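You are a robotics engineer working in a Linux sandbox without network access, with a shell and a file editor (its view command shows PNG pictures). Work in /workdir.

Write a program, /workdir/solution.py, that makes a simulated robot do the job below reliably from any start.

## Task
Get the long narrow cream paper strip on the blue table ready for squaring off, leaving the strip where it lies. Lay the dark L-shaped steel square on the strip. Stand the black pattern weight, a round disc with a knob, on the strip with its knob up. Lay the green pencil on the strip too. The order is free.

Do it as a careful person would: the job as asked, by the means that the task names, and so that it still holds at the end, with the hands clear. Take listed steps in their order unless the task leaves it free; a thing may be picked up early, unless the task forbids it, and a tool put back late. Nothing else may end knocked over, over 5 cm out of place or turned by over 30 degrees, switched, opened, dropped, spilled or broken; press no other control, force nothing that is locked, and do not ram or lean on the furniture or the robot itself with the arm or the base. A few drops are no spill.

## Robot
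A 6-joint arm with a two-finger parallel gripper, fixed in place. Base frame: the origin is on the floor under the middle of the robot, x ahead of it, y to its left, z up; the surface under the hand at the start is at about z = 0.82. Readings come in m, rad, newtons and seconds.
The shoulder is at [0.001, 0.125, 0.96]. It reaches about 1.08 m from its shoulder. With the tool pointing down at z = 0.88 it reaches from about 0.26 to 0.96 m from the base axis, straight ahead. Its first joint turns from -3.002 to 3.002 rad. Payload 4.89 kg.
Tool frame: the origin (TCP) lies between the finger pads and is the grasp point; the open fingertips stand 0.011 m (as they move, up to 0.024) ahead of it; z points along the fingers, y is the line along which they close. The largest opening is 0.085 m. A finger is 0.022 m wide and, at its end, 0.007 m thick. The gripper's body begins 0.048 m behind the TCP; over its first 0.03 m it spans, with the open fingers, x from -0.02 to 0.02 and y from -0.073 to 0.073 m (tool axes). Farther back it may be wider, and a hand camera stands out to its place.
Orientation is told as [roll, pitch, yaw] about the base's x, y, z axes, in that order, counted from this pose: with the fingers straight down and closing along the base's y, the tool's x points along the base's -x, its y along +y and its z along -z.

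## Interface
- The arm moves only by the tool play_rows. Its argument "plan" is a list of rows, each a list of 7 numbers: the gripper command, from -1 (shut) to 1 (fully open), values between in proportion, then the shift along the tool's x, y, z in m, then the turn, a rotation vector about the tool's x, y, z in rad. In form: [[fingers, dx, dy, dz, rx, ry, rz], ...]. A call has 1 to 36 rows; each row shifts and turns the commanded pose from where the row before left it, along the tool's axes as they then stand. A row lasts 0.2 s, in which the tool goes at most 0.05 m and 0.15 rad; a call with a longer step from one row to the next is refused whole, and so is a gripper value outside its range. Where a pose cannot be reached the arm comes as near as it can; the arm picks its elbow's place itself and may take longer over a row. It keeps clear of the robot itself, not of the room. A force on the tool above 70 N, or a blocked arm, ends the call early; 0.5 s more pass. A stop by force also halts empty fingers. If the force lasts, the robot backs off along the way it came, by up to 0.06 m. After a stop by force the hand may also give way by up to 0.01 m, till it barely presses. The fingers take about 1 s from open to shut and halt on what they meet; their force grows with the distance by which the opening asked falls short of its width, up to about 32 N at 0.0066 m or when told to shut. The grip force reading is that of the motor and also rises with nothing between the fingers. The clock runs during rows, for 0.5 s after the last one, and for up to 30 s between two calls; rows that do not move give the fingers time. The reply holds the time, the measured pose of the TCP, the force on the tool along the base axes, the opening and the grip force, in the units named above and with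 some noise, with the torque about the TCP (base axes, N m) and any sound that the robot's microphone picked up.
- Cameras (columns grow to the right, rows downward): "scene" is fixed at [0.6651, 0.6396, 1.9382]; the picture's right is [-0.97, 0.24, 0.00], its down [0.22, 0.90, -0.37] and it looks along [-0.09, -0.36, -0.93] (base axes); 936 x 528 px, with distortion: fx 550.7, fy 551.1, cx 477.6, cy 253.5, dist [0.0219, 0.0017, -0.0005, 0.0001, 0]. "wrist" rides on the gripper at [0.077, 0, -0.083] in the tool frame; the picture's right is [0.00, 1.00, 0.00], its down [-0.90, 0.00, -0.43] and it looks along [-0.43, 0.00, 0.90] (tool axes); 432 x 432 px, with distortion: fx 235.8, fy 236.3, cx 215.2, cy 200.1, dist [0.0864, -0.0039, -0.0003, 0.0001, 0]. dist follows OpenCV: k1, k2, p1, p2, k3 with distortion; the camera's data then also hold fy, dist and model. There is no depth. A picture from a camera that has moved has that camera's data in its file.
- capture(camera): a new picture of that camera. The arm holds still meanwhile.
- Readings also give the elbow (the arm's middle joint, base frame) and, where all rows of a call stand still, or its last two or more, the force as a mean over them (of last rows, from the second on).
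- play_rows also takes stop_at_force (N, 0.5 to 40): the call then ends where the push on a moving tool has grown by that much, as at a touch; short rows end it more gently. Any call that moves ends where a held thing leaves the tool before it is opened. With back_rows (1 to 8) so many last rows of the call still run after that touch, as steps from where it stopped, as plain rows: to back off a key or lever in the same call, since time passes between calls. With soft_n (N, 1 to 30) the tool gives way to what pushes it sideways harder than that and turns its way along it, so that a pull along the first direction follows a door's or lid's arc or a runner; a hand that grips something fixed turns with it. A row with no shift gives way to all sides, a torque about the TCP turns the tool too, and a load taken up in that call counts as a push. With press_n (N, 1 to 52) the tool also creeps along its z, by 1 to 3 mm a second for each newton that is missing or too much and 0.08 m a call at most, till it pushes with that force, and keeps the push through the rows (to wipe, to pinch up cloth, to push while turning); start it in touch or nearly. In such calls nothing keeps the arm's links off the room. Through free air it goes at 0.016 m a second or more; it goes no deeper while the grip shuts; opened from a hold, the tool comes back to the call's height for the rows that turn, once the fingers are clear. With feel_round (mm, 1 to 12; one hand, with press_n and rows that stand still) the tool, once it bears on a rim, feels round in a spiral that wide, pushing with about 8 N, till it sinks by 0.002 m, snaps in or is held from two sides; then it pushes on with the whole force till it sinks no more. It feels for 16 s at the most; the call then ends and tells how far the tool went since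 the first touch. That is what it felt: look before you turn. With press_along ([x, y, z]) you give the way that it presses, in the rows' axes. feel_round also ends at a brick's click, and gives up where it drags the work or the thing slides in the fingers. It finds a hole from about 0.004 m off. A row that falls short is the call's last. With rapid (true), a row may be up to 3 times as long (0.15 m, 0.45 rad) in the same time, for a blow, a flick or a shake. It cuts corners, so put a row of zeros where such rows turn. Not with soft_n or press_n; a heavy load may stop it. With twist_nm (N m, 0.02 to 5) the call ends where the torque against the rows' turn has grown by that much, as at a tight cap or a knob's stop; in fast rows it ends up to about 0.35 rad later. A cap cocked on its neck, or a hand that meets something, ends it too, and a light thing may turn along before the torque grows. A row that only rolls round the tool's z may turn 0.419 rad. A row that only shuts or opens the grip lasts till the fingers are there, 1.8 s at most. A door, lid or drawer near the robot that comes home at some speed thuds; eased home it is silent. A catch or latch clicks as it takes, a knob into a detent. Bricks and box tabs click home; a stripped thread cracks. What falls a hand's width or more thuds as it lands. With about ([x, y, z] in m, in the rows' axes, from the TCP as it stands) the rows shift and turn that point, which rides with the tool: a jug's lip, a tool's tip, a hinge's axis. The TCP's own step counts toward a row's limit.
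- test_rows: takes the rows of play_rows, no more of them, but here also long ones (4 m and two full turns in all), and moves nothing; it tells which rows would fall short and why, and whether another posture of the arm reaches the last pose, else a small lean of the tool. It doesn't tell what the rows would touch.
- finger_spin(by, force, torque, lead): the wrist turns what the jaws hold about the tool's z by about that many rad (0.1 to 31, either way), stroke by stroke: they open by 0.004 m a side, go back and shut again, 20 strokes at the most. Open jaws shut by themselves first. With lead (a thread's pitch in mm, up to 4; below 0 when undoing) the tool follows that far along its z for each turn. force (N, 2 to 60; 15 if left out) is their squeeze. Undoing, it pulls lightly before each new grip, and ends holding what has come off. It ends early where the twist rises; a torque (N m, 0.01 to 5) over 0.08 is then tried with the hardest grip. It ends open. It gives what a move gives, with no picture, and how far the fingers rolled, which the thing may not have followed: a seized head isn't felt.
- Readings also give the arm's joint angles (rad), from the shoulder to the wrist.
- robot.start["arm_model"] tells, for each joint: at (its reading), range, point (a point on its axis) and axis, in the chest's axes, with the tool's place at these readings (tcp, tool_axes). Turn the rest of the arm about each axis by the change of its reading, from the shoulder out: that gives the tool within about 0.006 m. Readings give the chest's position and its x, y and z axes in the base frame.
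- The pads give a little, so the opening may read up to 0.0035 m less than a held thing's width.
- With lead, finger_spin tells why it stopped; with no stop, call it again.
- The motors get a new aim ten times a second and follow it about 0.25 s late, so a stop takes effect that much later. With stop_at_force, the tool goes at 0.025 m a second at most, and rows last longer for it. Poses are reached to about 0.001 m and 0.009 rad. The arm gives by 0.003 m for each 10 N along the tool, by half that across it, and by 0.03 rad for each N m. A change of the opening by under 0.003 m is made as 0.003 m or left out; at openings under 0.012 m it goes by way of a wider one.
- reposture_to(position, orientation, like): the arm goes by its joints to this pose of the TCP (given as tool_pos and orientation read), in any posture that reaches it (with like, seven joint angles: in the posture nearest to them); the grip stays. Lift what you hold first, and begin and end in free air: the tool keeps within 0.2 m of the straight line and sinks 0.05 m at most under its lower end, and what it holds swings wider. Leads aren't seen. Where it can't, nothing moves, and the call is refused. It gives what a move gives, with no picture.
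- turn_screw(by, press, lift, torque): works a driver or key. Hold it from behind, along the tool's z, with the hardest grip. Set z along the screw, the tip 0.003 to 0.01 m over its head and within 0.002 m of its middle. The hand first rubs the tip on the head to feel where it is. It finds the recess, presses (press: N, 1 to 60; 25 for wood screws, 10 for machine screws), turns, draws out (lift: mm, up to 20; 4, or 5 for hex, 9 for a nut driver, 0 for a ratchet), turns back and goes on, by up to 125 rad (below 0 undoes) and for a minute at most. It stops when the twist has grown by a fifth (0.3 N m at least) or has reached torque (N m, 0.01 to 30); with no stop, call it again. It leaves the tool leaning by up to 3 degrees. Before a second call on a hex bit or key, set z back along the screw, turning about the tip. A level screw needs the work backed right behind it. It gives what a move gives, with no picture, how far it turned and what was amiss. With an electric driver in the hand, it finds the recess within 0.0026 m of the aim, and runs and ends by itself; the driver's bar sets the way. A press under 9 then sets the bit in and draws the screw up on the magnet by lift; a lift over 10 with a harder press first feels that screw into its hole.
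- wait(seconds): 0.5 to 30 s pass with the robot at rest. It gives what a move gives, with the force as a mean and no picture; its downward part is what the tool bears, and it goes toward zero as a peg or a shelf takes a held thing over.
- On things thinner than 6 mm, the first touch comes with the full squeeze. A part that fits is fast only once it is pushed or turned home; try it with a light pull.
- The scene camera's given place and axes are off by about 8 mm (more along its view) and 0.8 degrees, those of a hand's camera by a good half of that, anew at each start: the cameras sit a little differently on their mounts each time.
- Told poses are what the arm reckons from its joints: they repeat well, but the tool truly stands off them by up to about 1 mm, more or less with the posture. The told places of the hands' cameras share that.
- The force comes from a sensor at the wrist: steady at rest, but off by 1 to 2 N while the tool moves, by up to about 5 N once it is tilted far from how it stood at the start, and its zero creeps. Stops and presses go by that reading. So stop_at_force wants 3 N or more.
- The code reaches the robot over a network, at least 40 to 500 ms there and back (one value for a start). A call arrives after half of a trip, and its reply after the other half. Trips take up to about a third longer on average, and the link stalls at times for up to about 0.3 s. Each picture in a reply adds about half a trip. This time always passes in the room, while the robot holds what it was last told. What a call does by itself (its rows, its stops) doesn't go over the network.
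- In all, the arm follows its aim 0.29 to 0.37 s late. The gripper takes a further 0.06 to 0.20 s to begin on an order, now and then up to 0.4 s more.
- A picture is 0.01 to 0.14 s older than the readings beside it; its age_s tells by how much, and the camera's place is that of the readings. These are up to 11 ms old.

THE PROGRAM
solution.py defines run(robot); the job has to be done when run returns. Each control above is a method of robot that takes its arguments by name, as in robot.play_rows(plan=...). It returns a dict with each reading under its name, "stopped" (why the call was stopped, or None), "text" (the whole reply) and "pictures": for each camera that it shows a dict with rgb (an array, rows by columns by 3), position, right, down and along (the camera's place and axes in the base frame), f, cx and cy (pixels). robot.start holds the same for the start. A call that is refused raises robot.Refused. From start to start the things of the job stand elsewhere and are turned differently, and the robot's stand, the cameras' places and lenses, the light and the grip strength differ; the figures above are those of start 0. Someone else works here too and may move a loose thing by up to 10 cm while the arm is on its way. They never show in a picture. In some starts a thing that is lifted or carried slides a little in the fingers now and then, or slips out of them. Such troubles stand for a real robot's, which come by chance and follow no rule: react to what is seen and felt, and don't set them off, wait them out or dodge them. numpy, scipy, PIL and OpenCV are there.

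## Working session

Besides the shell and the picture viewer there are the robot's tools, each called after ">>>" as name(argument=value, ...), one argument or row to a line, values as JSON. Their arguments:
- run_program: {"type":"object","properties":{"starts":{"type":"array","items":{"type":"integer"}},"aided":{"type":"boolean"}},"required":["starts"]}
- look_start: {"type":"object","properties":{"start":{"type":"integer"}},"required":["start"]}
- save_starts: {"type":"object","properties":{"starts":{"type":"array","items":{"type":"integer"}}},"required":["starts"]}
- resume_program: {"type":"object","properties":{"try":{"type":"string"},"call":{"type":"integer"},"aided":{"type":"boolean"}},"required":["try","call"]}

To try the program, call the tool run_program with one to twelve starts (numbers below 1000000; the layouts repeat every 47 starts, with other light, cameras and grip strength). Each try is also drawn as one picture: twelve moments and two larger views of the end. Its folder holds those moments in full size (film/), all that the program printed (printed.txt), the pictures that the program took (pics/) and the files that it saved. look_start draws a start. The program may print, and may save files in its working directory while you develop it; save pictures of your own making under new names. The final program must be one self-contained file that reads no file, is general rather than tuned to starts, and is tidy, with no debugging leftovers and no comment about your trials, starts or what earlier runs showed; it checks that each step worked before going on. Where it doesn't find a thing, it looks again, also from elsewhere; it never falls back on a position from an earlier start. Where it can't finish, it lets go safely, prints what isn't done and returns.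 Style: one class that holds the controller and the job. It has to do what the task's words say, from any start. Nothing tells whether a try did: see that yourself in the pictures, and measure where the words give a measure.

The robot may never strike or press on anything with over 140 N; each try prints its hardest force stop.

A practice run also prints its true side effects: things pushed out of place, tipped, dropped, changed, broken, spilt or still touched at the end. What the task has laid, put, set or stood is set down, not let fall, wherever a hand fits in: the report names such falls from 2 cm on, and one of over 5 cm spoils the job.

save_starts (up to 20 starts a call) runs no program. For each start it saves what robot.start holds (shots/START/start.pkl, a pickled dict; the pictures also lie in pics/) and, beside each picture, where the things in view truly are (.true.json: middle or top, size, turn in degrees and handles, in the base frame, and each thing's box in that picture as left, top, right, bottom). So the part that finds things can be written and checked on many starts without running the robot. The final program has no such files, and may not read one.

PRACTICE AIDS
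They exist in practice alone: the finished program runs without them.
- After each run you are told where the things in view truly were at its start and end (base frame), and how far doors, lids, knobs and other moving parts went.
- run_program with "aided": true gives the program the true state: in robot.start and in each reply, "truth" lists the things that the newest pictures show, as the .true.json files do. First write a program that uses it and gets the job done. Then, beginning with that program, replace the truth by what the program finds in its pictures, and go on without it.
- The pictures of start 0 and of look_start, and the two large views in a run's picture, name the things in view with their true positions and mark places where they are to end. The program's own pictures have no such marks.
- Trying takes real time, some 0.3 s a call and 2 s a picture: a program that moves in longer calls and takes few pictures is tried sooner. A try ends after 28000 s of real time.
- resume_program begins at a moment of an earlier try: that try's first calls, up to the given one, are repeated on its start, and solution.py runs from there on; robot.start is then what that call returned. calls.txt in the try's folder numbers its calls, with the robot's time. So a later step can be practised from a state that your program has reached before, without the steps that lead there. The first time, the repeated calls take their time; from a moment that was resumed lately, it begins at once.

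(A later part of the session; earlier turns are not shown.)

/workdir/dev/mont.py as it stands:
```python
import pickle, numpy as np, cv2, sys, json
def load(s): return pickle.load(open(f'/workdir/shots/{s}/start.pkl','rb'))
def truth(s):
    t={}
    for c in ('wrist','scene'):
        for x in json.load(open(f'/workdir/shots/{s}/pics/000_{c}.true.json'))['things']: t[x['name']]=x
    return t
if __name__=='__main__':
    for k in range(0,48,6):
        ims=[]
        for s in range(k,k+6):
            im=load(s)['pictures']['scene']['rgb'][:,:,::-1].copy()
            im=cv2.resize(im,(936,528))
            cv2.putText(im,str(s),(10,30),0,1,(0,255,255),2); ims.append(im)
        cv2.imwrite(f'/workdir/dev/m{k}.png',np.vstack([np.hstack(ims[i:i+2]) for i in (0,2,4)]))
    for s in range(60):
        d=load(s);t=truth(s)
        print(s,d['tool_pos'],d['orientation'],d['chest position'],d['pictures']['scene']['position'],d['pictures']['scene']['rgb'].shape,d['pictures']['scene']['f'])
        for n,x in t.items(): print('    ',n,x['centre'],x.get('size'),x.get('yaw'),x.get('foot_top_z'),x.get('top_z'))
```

View /workdir/dev/m0.png

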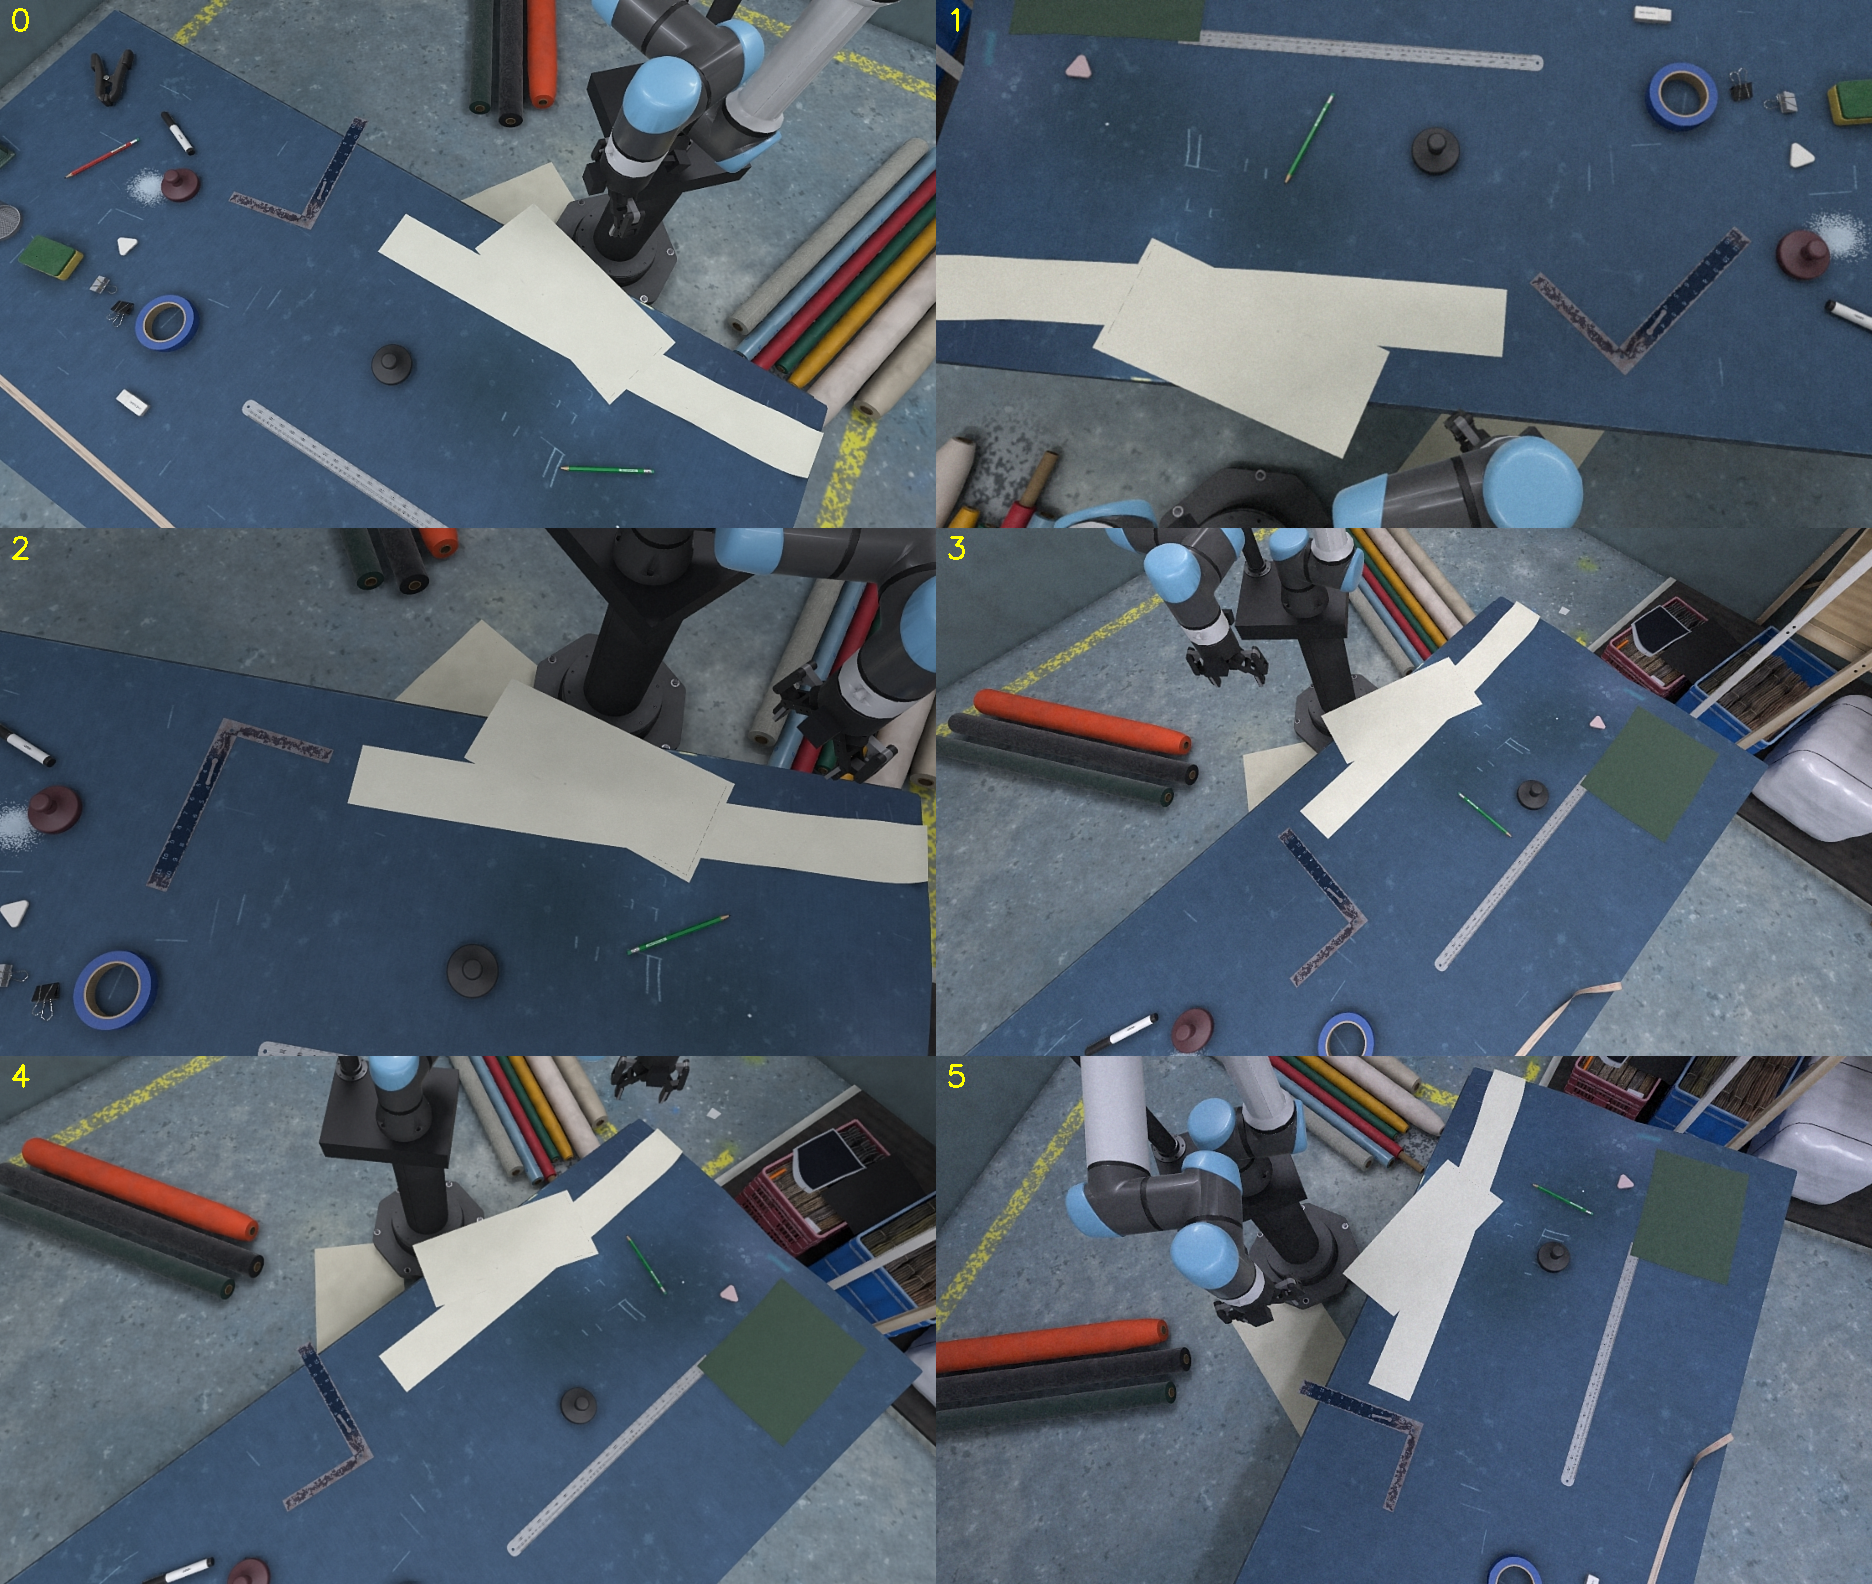

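```bash
cd /workdir; cat > dev/rect.py <<'E'
from mont import *
def project(p,P):
    d=P-p['position']; z=d@p['along']; x=d@p['right']/z; y=d@p['down']/z
    k1,k2,p1,p2,k3=p['dist']; r2=x*x+y*y; g=1+k1*r2+k2*r2*r2+k3*r2**3
    u=p['f']*(x*g+2*p1*x*y+p2*(r2+2*x*x))+p['cx']; v=p['fy']*(y*g+p1*(r2+2*y*y)+2*p2*x*y)+p['cy']
    bad=(z<0.01)|(r2>4)
    return np.where(bad,-99,u),np.where(bad,-99,v)
def top(p,x0,x1,y0,y1,res,z=0.82):
    X,Y=np.meshgrid(np.arange(x0,x1,res),np.arange(y1,y0,-res))
    u,v=project(p,np.stack([X,Y,np.full_like(X,z)],-1))
    return cv2.remap(p['rgb'],u.astype('f4'),v.astype('f4'),cv2.INTER_CUBIC)
if __name__=='__main__':
  for k in range(0,48,12):
    ims=[]
    for s in range(k,k+12):
        d=load(s);res=0.003
        im=top(d['pictures']['scene'],-0.1,1.4,-0.45,1.05,res)[:,:,::-1].copy()
        f=lambda x,y:(int((x+0.1)/res),int((1.05-y)/res))
        cv2.circle(im,f(0,0),int(0.96/res),(0,0,255),1); cv2.circle(im,f(0,0),4,(0,0,255),-1)
        t=truth(s); cv2.circle(im,f(*t['steel square']['centre'][:2]),2,(0,255,255),-1)
        cv2.putText(im,str(s),(10,30),0,1,(0,255,255),2); ims.append(im[:500,:500])
    cv2.imwrite(f'/workdir/dev/t{k}.png',np.vstack([np.hstack(ims[i:i+4]) for i in (0,4,8)]))
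E
cd dev; python3 rect.py; python3 - <<'E'
from mont import *
for s in range(60):
    d=load(s);t=truth(s)
    print(s,[ (n[:5],x['centre'][:2],x.get('yaw')) for n,x in t.items() if n in('steel square','green pencil','black pattern weight')], t['long paper strip']['centre'][:2], [n for n in t if n not in ('steel square','green pencil','black pattern weight','long paper strip','pattern sheet')])
E
```

```text
0 [('steel', [0.901, -0.117], -124.0), ('black', [0.779, 0.398], -58.0), ('green', [0.426, 0.68], -15.0)] [0.387, 0.436] []
1 [('steel', [0.962, -0.023], 5.0), ('black', [0.824, 0.327], 168.0), ('green', [0.678, 0.476], -155.0)] [0.387, 0.365] []
2 [('steel', [0.955, 0.036], 39.0), ('black', [0.78, 0.455], 111.0), ('green', [0.482, 0.589], 165.0)] [0.422, 0.4] []
3 [('steel', [1.021, 0.04], -139.0), ('black', [0.773, 0.637], -11.0), ('green', [0.822, 0.51], 45.0)] [0.493, 0.4] []
4 [('steel', [0.889, -0.11], -142.0), ('black', [0.794, 0.499], 36.0), ('green', [0.434, 0.649], -147.0)] [0.422, 0.4] []
5 [('steel', [0.834, 0.015], -132.0), ('black', [0.608, 0.655], -35.0), ('green', [0.471, 0.748], -143.0)] [0.422, 0.471] []
6 [('steel', [1.037, 0.112], -47.0), ('black', [0.846, 0.506], 132.0), ('green', [0.64, 0.508], 150.0)] [0.387, 0.436] []
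7 [('steel', [0.928, -0.073], -59.0), ('black', [0.815, 0.33], -60.0), ('green', [0.47, 0.52], -42.0)] [0.422, 0.4] ['pink marking chalk']
8 [('steel', [0.925, 0.303], 51.0), ('black', [0.774, 0.636], -103.0), ('green', [0.607, 0.547], -119.0)] [0.422, 0.471] []
9 [('steel', [1.048, 0.002], -155.0), ('black', [0.777, 0.531], 73.0), ('green', [0.658, 0.441], 99.0)] [0.458, 0.365] []
10 [('steel', [1.052, -0.065], -120.0), ('black', [0.696, 0.291], 58.0), ('green', [0.48, 0.631], -22.0)] [0.422, 0.329] []
11 [('steel', [0.951, -0.037], -121.0), ('black', [0.848, 0.448], -55.0), ('green', [0.469, 0.692], -137.0)] [0.422, 0.4] []
12 [('steel', [1.075, 0.013], -136.0), ('black', [0.561, 0.496], -31.0), ('green', [0.624, 0.685], 83.0)] [0.422, 0.4] []
13 [('steel', [0.797, -0.162], -175.0), ('black', [0.786, 0.472], -58.0), ('green', [0.629, 0.628], -70.0)] [0.422, 0.4] []
14 [('steel', [0.976, 0.012], -120.0), ('black', [0.788, 0.317], -90.0), ('green', [0.47, 0.659], -54.0)] [0.458, 0.365] []
15 [('steel', [0.937, -0.053], -49.0), ('black', [0.785, 0.261], -5.0), ('green', [0.525, 0.705], -35.0)] [0.458, 0.365] []
16 [('steel', [0.985, 0.113], -47.0), ('black', [0.909, 0.46], -134.0), ('green', [0.715, 0.528], -153.0)] [0.387, 0.436] []
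17 [('steel', [0.937, 0.024], 34.0), ('black', [0.793, 0.424], 76.0), ('green', [0.487, 0.566], -31.0)] [0.422, 0.4] []
18 [('steel', [0.776, 0.302], 123.0), ('black', [0.526, 0.52], -165.0), ('green', [0.446, 0.726], 9.0)] [0.352, 0.4] []
19 [('steel', [0.944, -0.003], -169.0), ('black', [0.7, 0.552], 41.0), ('green', [0.466, 0.665], 26.0)] [0.387, 0.365] []
20 [('steel', [0.98, 0.036], 52.0), ('black', [0.852, 0.409], 19.0), ('green', [0.522, 0.677], 102.0)] [0.493, 0.4] []
21 [('steel', [1.042, -0.027], -8.0), ('black', [0.75, 0.549], 19.0), ('green', [0.643, 0.661], -9.0)] [0.458, 0.365] []
22 [('steel', [1.039, 0.038], -20.0), ('black', [0.804, 0.301], -69.0), ('green', [0.536, 0.734], 1.0)] [0.458, 0.436] []
23 [('steel', [1.119, 0.049], -36.0), ('black', [0.834, 0.303], 111.0), ('green', [0.666, 0.509], -179.0)] [0.493, 0.4] []
24 [('steel', [0.923, -0.063], -66.0), ('black', [0.767, 0.389], -52.0), ('green', [0.887, 0.543], -66.0)] [0.458, 0.436] []
25 [('steel', [0.91, -0.183], -159.0), ('black', [0.718, 0.385], 133.0), ('green', [0.539, 0.431], 134.0)] [0.387, 0.365] []
26 [('steel', [0.979, 0.258], -34.0), ('black', [0.709, 0.585], -112.0), ('green', [0.597, 0.733], -115.0)] [0.458, 0.436] []
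27 [('steel', [0.846, -0.079], -135.0), ('black', [0.733, 0.581], -136.0), ('green', [0.568, 0.66], 156.0)] [0.422, 0.4] []
28 [('steel', [1.058, 0.041], -115.0), ('black', [0.928, 0.463], 117.0), ('green', [0.606, 0.525], -52.0)] [0.493, 0.4] []
29 [('steel', [0.946, -0.068], -103.0), ('black', [0.728, 0.465], -150.0), ('green', [0.799, 0.644], -35.0)] [0.458, 0.436] []
30 [('steel', [0.892, -0.117], -71.0), ('black', [0.764, 0.509], -59.0), ('green', [0.379, 0.564], 155.0)] [0.387, 0.365] []
31 [('steel', [0.928, -0.132], -113.0), ('black', [0.692, 0.432], 80.0), ('green', [0.628, 0.552], 5.0)] [0.458, 0.365] []
32 [('steel', [0.91, -0.044], -115.0), ('black', [0.788, 0.467], -110.0), ('green', [0.489, 0.563], 103.0)] [0.422, 0.4] []
33 [('steel', [1.003, -0.137], -114.0), ('black', [0.751, 0.368], 30.0), ('green', [0.564, 0.795], -120.0)] [0.422, 0.471] []
34 [('steel', [0.965, 0.145], -59.0), ('black', [0.78, 0.346], -56.0), ('green', [0.575, 0.633], -143.0)] [0.422, 0.4] []
35 [('steel', [0.88, -0.16], -173.0), ('black', [0.857, 0.332], 36.0), ('green', [0.548, 0.524], -72.0)] [0.422, 0.329] []
36 [('steel', [0.93, 0.259], 50.0), ('black', [0.529, 0.515], 168.0), ('green', [0.372, 0.691], -65.0)] [0.387, 0.436] []
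37 [('steel', [0.947, -0.089], 161.0), ('black', [0.689, 0.335], 151.0), ('green', [0.604, 0.491], 50.0)] [0.458, 0.365] []
38 [('steel', [0.957, 0.216], 30.0), ('black', [0.878, 0.413], 4.0), ('green', [0.636, 0.484], -124.0)] [0.422, 0.4] []
39 [('steel', [0.873, -0.097], -74.0), ('black', [0.646, 0.653], -150.0), ('green', [0.382, 0.742], 156.0)] [0.387, 0.436] []
40 [('steel', [1.001, -0.078], -91.0), ('black', [0.838, 0.52], -138.0), ('green', [0.624, 0.716], 88.0)] [0.493, 0.4] []
41 [('steel', [0.924, 0.024], -117.0), ('black', [0.753, 0.486], -76.0), ('green', [0.69, 0.416], 145.0)] [0.458, 0.436] []
42 [('steel', [0.971, -0.031], -126.0), ('black', [0.826, 0.507], 94.0), ('green', [0.562, 0.713], 84.0)] [0.422, 0.471] []
43 [('steel', [0.731, -0.169], -136.0), ('black', [0.746, 0.282], -12.0), ('green', [0.449, 0.512], 107.0)] [0.387, 0.365] []
44 [('steel', [0.852, -0.027], -96.0), ('black', [0.722, 0.493], 12.0), ('green', [0.491, 0.482], 108.0)] [0.352, 0.4] []
45 [('steel', [0.771, -0.256], 171.0), ('black', [0.58, 0.433], -99.0), ('green', [0.832, 0.406], 128.0)] [0.422, 0.33] []
46 [('steel', [0.86, -0.3], -156.0), ('black', [0.742, 0.34], 117.0), ('green', [0.64, 0.572], 115.0)] [0.387, 0.365] []
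47 [('steel', [0.901, -0.117], -124.0), ('black', [0.779, 0.398], -58.0), ('green', [0.426, 0.68], -15.0)] [0.387, 0.436] []
48 [('steel', [0.962, -0.023], 5.0), ('black', [0.824, 0.327], 168.0), ('green', [0.678, 0.476], -155.0)] [0.387, 0.365] []
49 [('steel', [0.955, 0.036], 39.0), ('black', [0.78, 0.455], 111.0), ('green', [0.482, 0.588], 165.0)] [0.422, 0.4] []
50 [('steel', [1.021, 0.04], -139.0), ('black', [0.773, 0.637], -11.0), ('green', [0.822, 0.509], 45.0)] [0.493, 0.4] []
51 [('steel', [0.889, -0.109], -142.0), ('black', [0.794, 0.499], 36.0), ('green', [0.434, 0.649], -147.0)] [0.422, 0.4] []
52 [('steel', [0.834, 0.015], -132.0), ('black', [0.608, 0.655], -35.0), ('green', [0.471, 0.748], -143.0)] [0.422, 0.471] []
53 [('steel', [1.037, 0.112], -47.0), ('black', [0.845, 0.507], 132.0), ('green', [0.64, 0.508], 150.0)] [0.387, 0.436] []
54 [('steel', [0.928, -0.073], -59.0), ('black', [0.814, 0.33], -60.0), ('green', [0.469, 0.52], -42.0)] [0.422, 0.4] []
55 [('steel', [0.925, 0.303], 51.0), ('black', [0.774, 0.636], -103.0), ('green', [0.607, 0.547], -119.0)] [0.422, 0.471] []
56 [('steel', [1.048, 0.002], -155.0), ('black', [0.777, 0.531], 73.0), ('green', [0.658, 0.441], 99.0)] [0.458, 0.365] []
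57 [('steel', [1.052, -0.065], -120.0), ('black', [0.696, 0.292], 58.0), ('green', [0.48, 0.632], -22.0)] [0.422, 0.33] []
58 [('steel', [0.951, -0.037], -121.0), ('black', [0.848, 0.448], -55.0), ('green', [0.469, 0.692], -137.0)] [0.422, 0.4] []
59 [('steel', [1.075, 0.013], -136.0), ('black', [0.561, 0.496], -31.0), ('green', [0.624, 0.685], 83.0)] [0.422, 0.4] []
```

View /workdir/dev/t0.png

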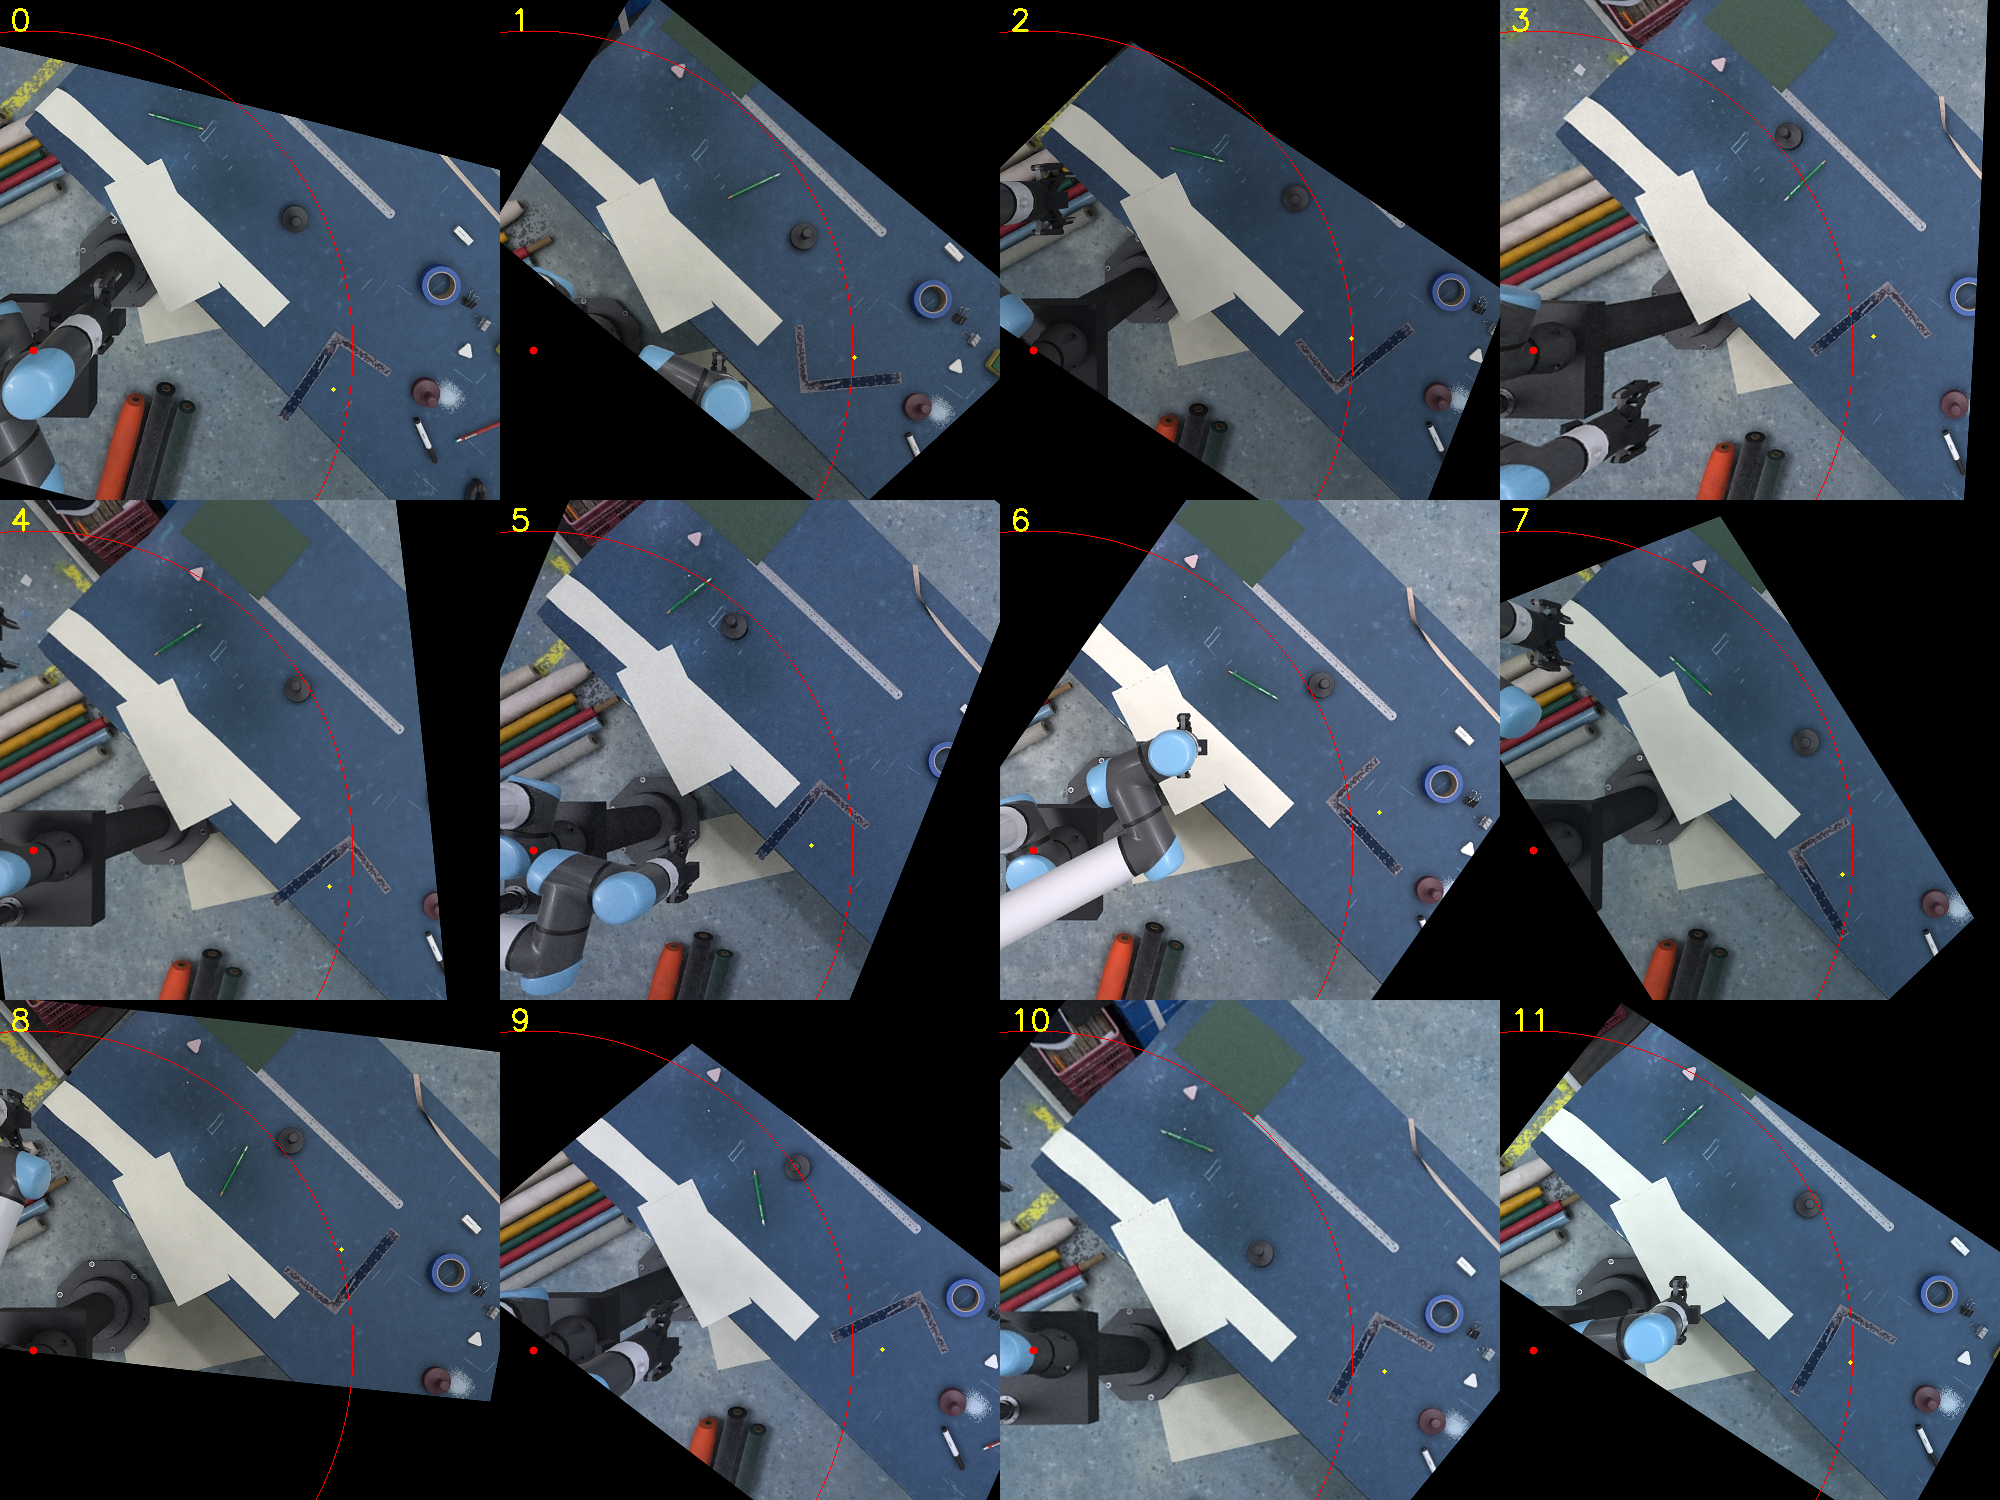

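View /workdir/dev/t12.png

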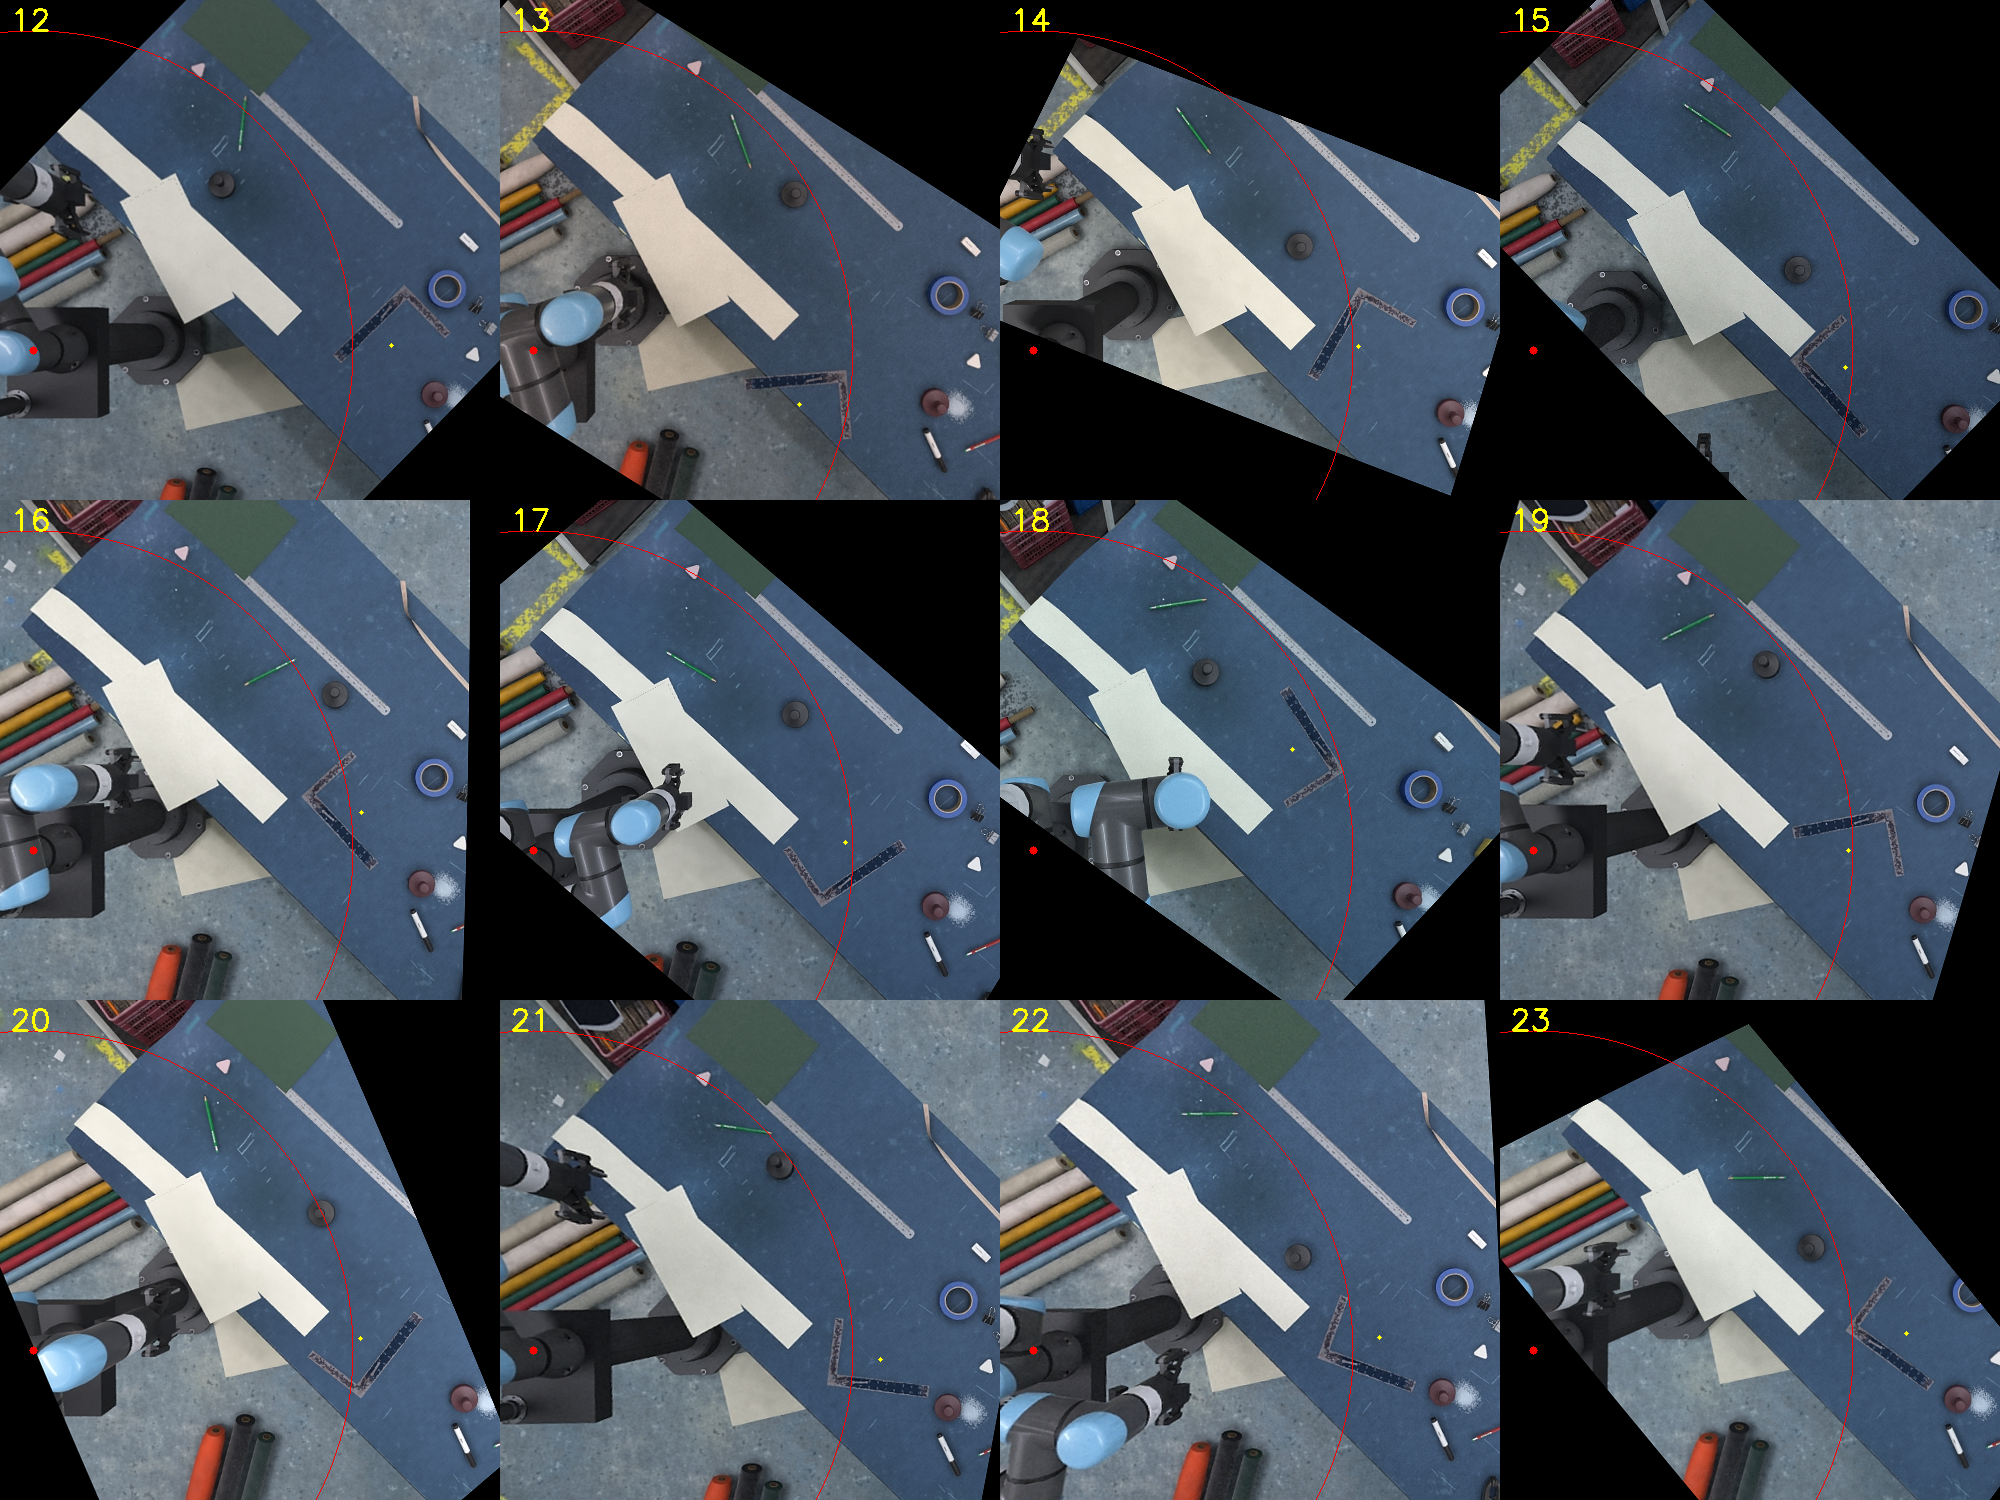

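```bash
cd /workdir/dev; python3 - <<'E'
from rect import *
a=load(0)['pictures']['wrist']['rgb'][:,:,::-1]
b=load(6)['pictures']['wrist']['rgb'][:,:,::-1]
c=load(2)['pictures']['scene']['rgb'][:,:,::-1]
a=cv2.resize(a,None,fx=2,fy=2,interpolation=cv2.INTER_CUBIC);b=cv2.resize(b,None,fx=2,fy=2,interpolation=cv2.INTER_CUBIC)
c1=cv2.resize(c[170:386,130:346],None,fx=4,fy=4,interpolation=cv2.INTER_CUBIC)
c2=cv2.resize(c[100:388,440:728+30][:,30:],None,fx=3,fy=3,interpolation=cv2.INTER_CUBIC)
cv2.imwrite('z.png',np.vstack([np.hstack([a,b]),np.hstack([c1,c2])]))
for s in range(0,47):
    p=load(s)['pictures']
    print(s,p['wrist']['rgb'].shape,p['wrist']['f'],p['wrist']['dist'][:2],p['scene']['f'],p['scene']['dist'][:2],p['scene']['model'],p['wrist']['model'], np.round(p['wrist']['position']-load(s)['tool_pos'],3), p['wrist']['along'].round(2)) if s%4==0 else 0
E
```

```text
0 (432, 432, 3) 235.8 [ 0.0864 -0.0039] 550.7 [0.0219 0.0017] radial radial [-0.077 -0.     0.083] [ 0.43  0.   -0.9 ]
4 (432, 432, 3) 235.8 [ 0.0864 -0.0039] 509.6 [0.0219 0.0017] radial radial [-0.077  0.     0.083] [ 0.43 -0.   -0.9 ]
8 (432, 432, 3) 235.8 [ 0.0864 -0.0039] 596.1 [0.0219 0.0017] radial radial [-0.077  0.     0.082] [ 0.43 -0.   -0.9 ]
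12 (432, 432, 3) 235.8 [ 0.0864 -0.0039] 443.7 [0.0219 0.0017] radial radial [-0.077  0.     0.083] [ 0.43 -0.   -0.9 ]
16 (432, 432, 3) 235.8 [ 0.0864 -0.0039] 429.5 [0.0219 0.0017] radial radial [-0.077 -0.     0.083] [ 0.43 -0.   -0.9 ]
20 (432, 432, 3) 235.8 [ 0.0864 -0.0039] 557.6 [0.0219 0.0017] radial radial [-0.077  0.     0.083] [ 0.43 -0.   -0.9 ]
24 (432, 432, 3) 235.8 [ 0.0864 -0.0039] 518.6 [0.0219 0.0017] radial radial [-0.077  0.     0.082] [ 0.43 -0.   -0.9 ]
28 (432, 432, 3) 235.8 [ 0.0864 -0.0039] 640.2 [0.0219 0.0017] radial radial [-0.077  0.     0.083] [ 0.43 -0.   -0.9 ]
32 (432, 432, 3) 235.8 [ 0.0864 -0.0039] 430.7 [0.0219 0.0017] radial radial [-0.077  0.     0.083] [ 0.43 -0.   -0.9 ]
36 (432, 432, 3) 235.8 [ 0.0864 -0.0039] 730.9 [0.0219 0.0017] radial radial [-0.077  0.     0.083] [ 0.43  0.   -0.9 ]
40 (432, 432, 3) 235.8 [ 0.0864 -0.0039] 378.8 [0.0219 0.0017] radial radial [-0.077 -0.     0.083] [ 0.43  0.   -0.9 ]
44 (432, 432, 3) 235.8 [ 0.0864 -0.0039] 482.6 [0.0219 0.0017] radial radial [-0.077  0.     0.083] [ 0.43 -0.   -0.9 ]
```

View /workdir/dev/z.png

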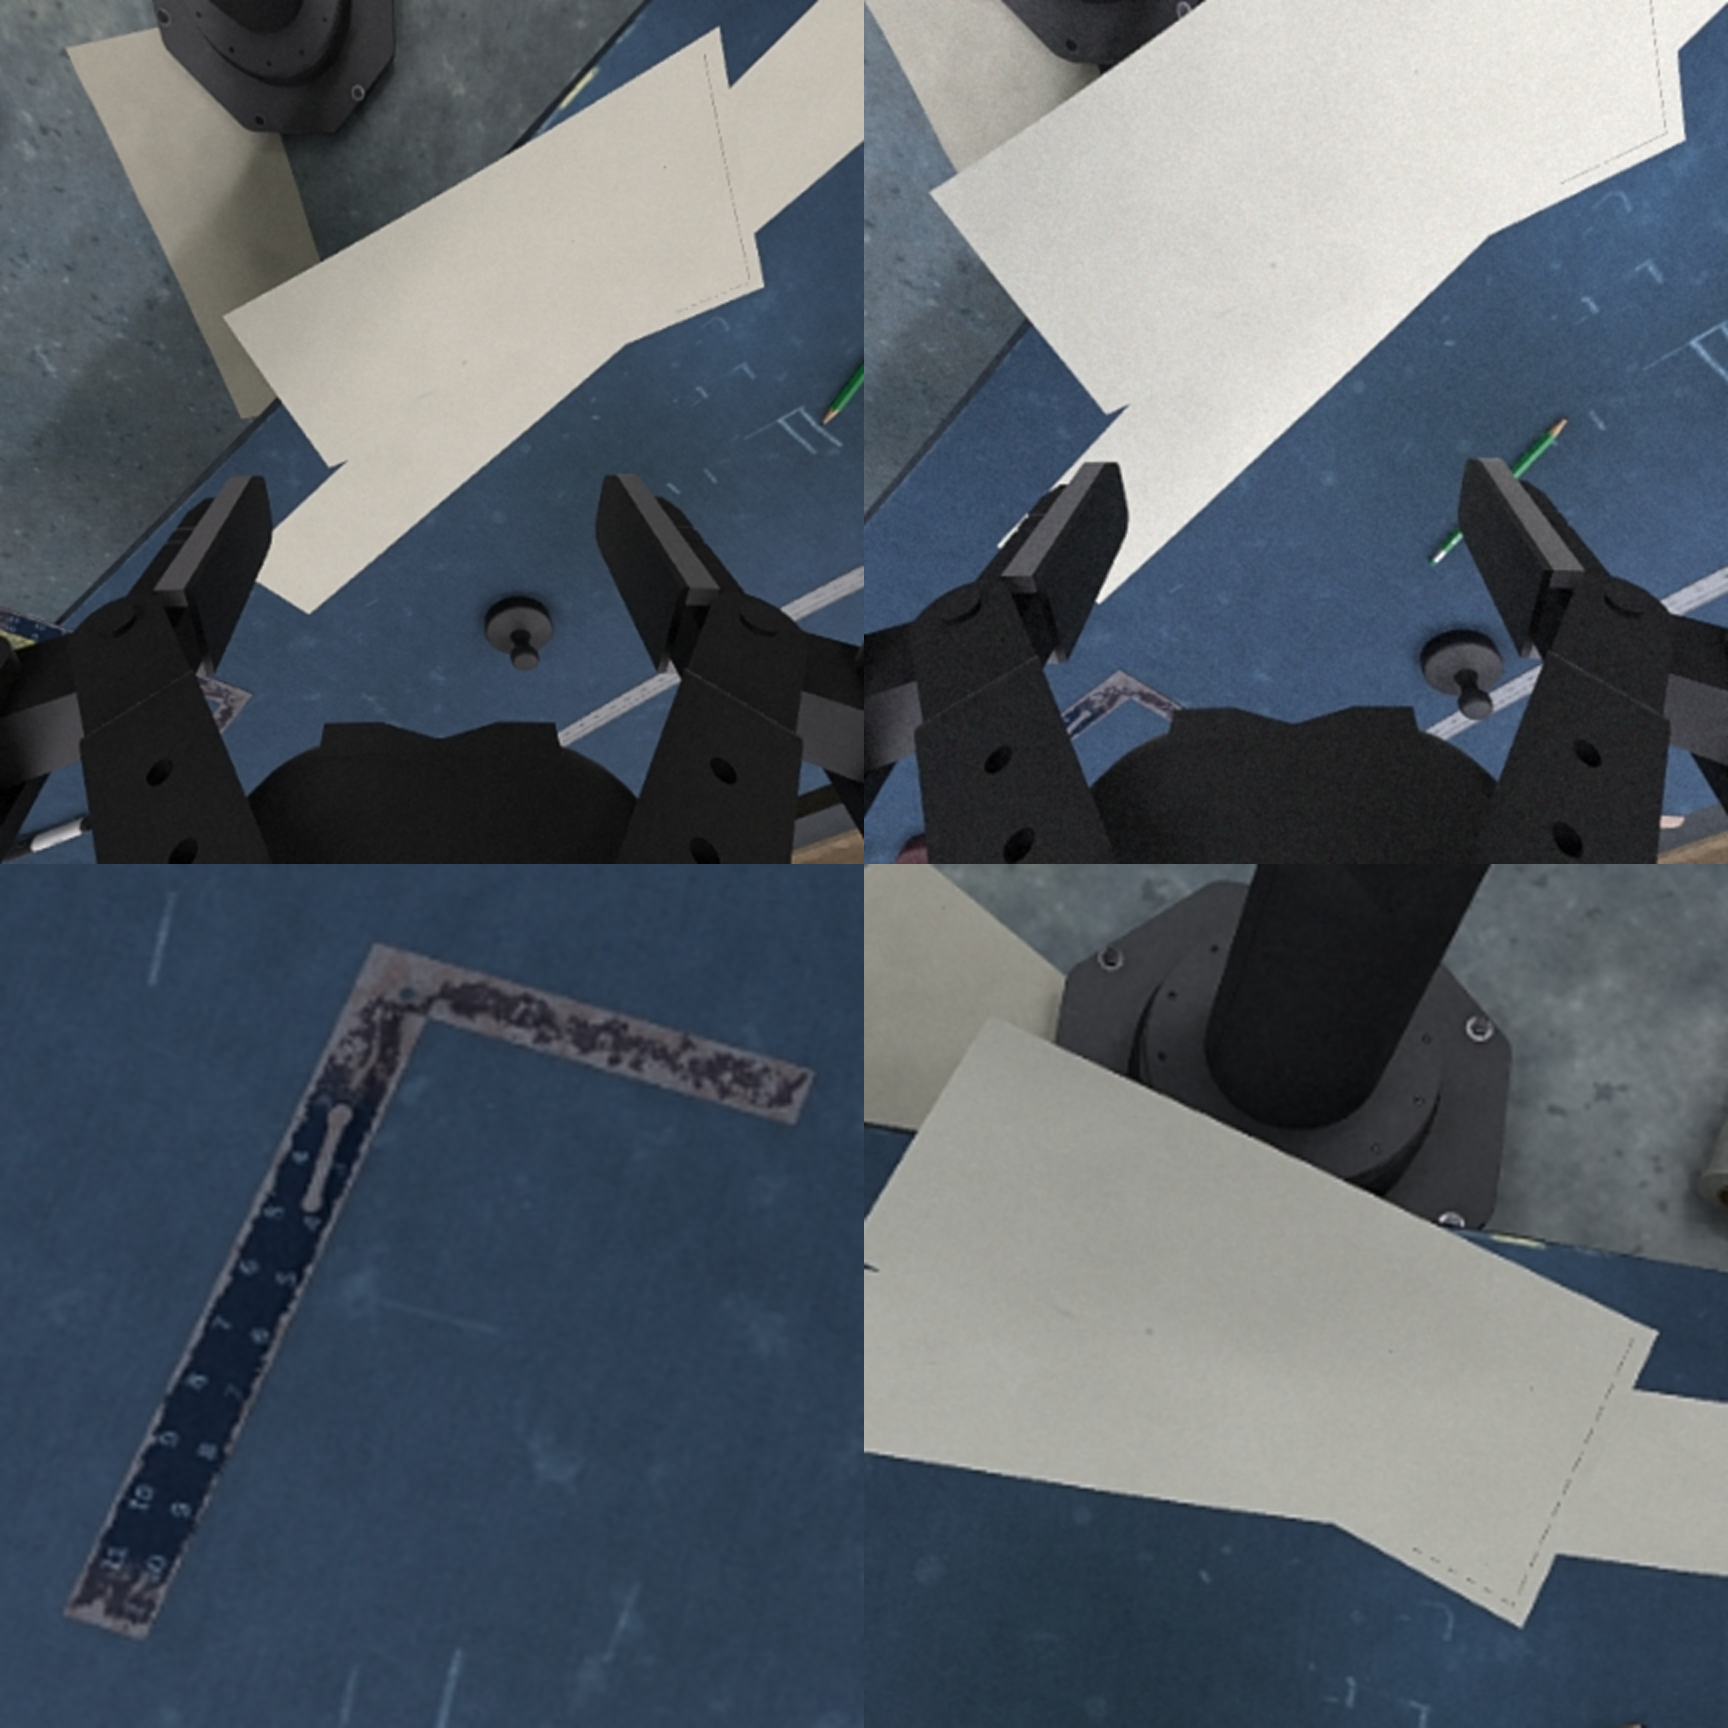

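```bash
cd /workdir; cat > dev/base.py <<'E'
import numpy as np, cv2, pickle
from scipy.spatial.transform import Rotation as Rot
R0=np.diag([-1.,1,-1])
def down(yaw,pitch=0): return Rot.from_euler('z',yaw).as_matrix()@Rot.from_euler('y',pitch).as_matrix()@R0
class X:
    def __init__(s,robot):
        s.robot=robot; s.r=robot.start; s.g=0.085; s.n=0
    @property
    def p(s): return np.array(s.r['tool_pos'])
    @property
    def R(s): return Rot.from_euler('xyz',s.r['orientation']).as_matrix()@R0
    def play(s,rows,tag='',**kw):
        s.r=s.robot.play_rows(plan=[[float(v) for v in r] for r in rows],**kw)
        r=s.r
        print(tag,'t',r['time_s'],'p',r['tool_pos'],'o',r['orientation'],'F',r['wrist_force'],'T',r['wrist_torque'],'gap',r['finger_gap'],r['grip_force'],'stop',r['stopped'],list(r.get('pictures',{})))
        return r
    def gc(s): return 2*s.g/0.085-1
    def move(s,p,R=None,step=0.04,tag='move',**kw):
        p=np.array(p,float); R0_=s.R; R=R0_ if R is None else R
        rv=Rot.from_matrix(R0_.T@R).as_rotvec(); d=p-s.p
        n=int(max(1,np.ceil(np.linalg.norm(d)/step),np.ceil(np.linalg.norm(rv)/0.14)))
        rows=[[s.gc(),*((R0_@Rot.from_rotvec(rv*i/n).as_matrix()).T@d/n),*(rv/n)] for i in range(n)]
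        for i in range(0,n,36): s.play(rows[i:i+36],tag,**kw)
        return s.r
    def grip(s,g,n=1,**kw):
        s.g=g; return s.play([[s.gc(),0,0,0,0,0,0]]*n,'grip',**kw)
    def cap(s,c='wrist'):
        r=s.robot.capture(camera=c); p=r['pictures'][c]
        pickle.dump(r,open(f'cap{s.n}.pkl','wb')); s.n+=1
        return r
def T(r,n): return [t for t in r['truth'] if t['name']==n][0]
E
cat dev/base.py > solution.py; cat >> solution.py <<'E'
def run(robot):
    x=X(robot); print(type(robot.start['truth']), robot.start.keys())
    tr=robot.start['truth']
    sq=T(robot.start,'steel square'); w=T(robot.start,'black pattern weight'); pe=T(robot.start,'green pencil')
    a=np.radians(sq['yaw']); u=np.array([np.cos(a),np.sin(a),0]); v=np.array([-u[1],u[0],0])
    corner=np.array(sq['centre'])-0.1525*u-0.1015*v
    x.move([*w['centre'][:2],0.98],down(0.4)); print(x.r['text']); print(x.r.keys()); x.cap()
    x.move([w['centre'][0]+0.07,w['centre'][1]+0.03,0.90],down(0.4,0.6)); x.cap()
    x.move([0.62,0.45,0.90],down(0.4))
    for g in (0.085,0.06,0.045,0.035,0.025,0.015,0.0):
        x.grip(g)
        x.move([0.62,0.45,0.85]); x.move([0.62,0.45,0.82],step=0.002,stop_at_force=4,tag='touch %g'%g); 
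        if g==0.085: print(x.r['text'])
        r=robot.wait(seconds=0.5); print('   wait',r['tool_pos'],r['wrist_force']); x.r=r
        x.move([0.62,0.45,0.86])
    gp=corner+0.11*u+0.016*v
    yaw=a+np.pi
    x.grip(0.05)
    x.move([0.62,0.45,1.0])
    x.move([*gp[:2],1.0],down(yaw)); x.cap()
    x.move([*gp[:2],0.90],down(yaw)); x.cap()
    x.move([*gp[:2],0.85],down(yaw)); x.cap()
    x.move([*gp[:2],0.82],step=0.002,stop_at_force=4,tag='touch'); 
    x.grip(0.0,3); x.cap()
    x.move(x.p+[0,0,0.02],step=0.005); r=robot.wait(seconds=0.5); print(r['text']); x.cap(); r=x.cap('scene'); print(T(r,'steel square'))
    x.move(x.p+[-0.05,0.05,0.0],step=0.02); r=x.cap(); print(T(r,'steel square'))
    x.move(x.p-[0,0,0.03],step=0.002,stop_at_force=4,tag='touch'); 
    x.grip(0.05,2); x.move(x.p+[0,0,0.1])
E
```

```text
(no output)
```

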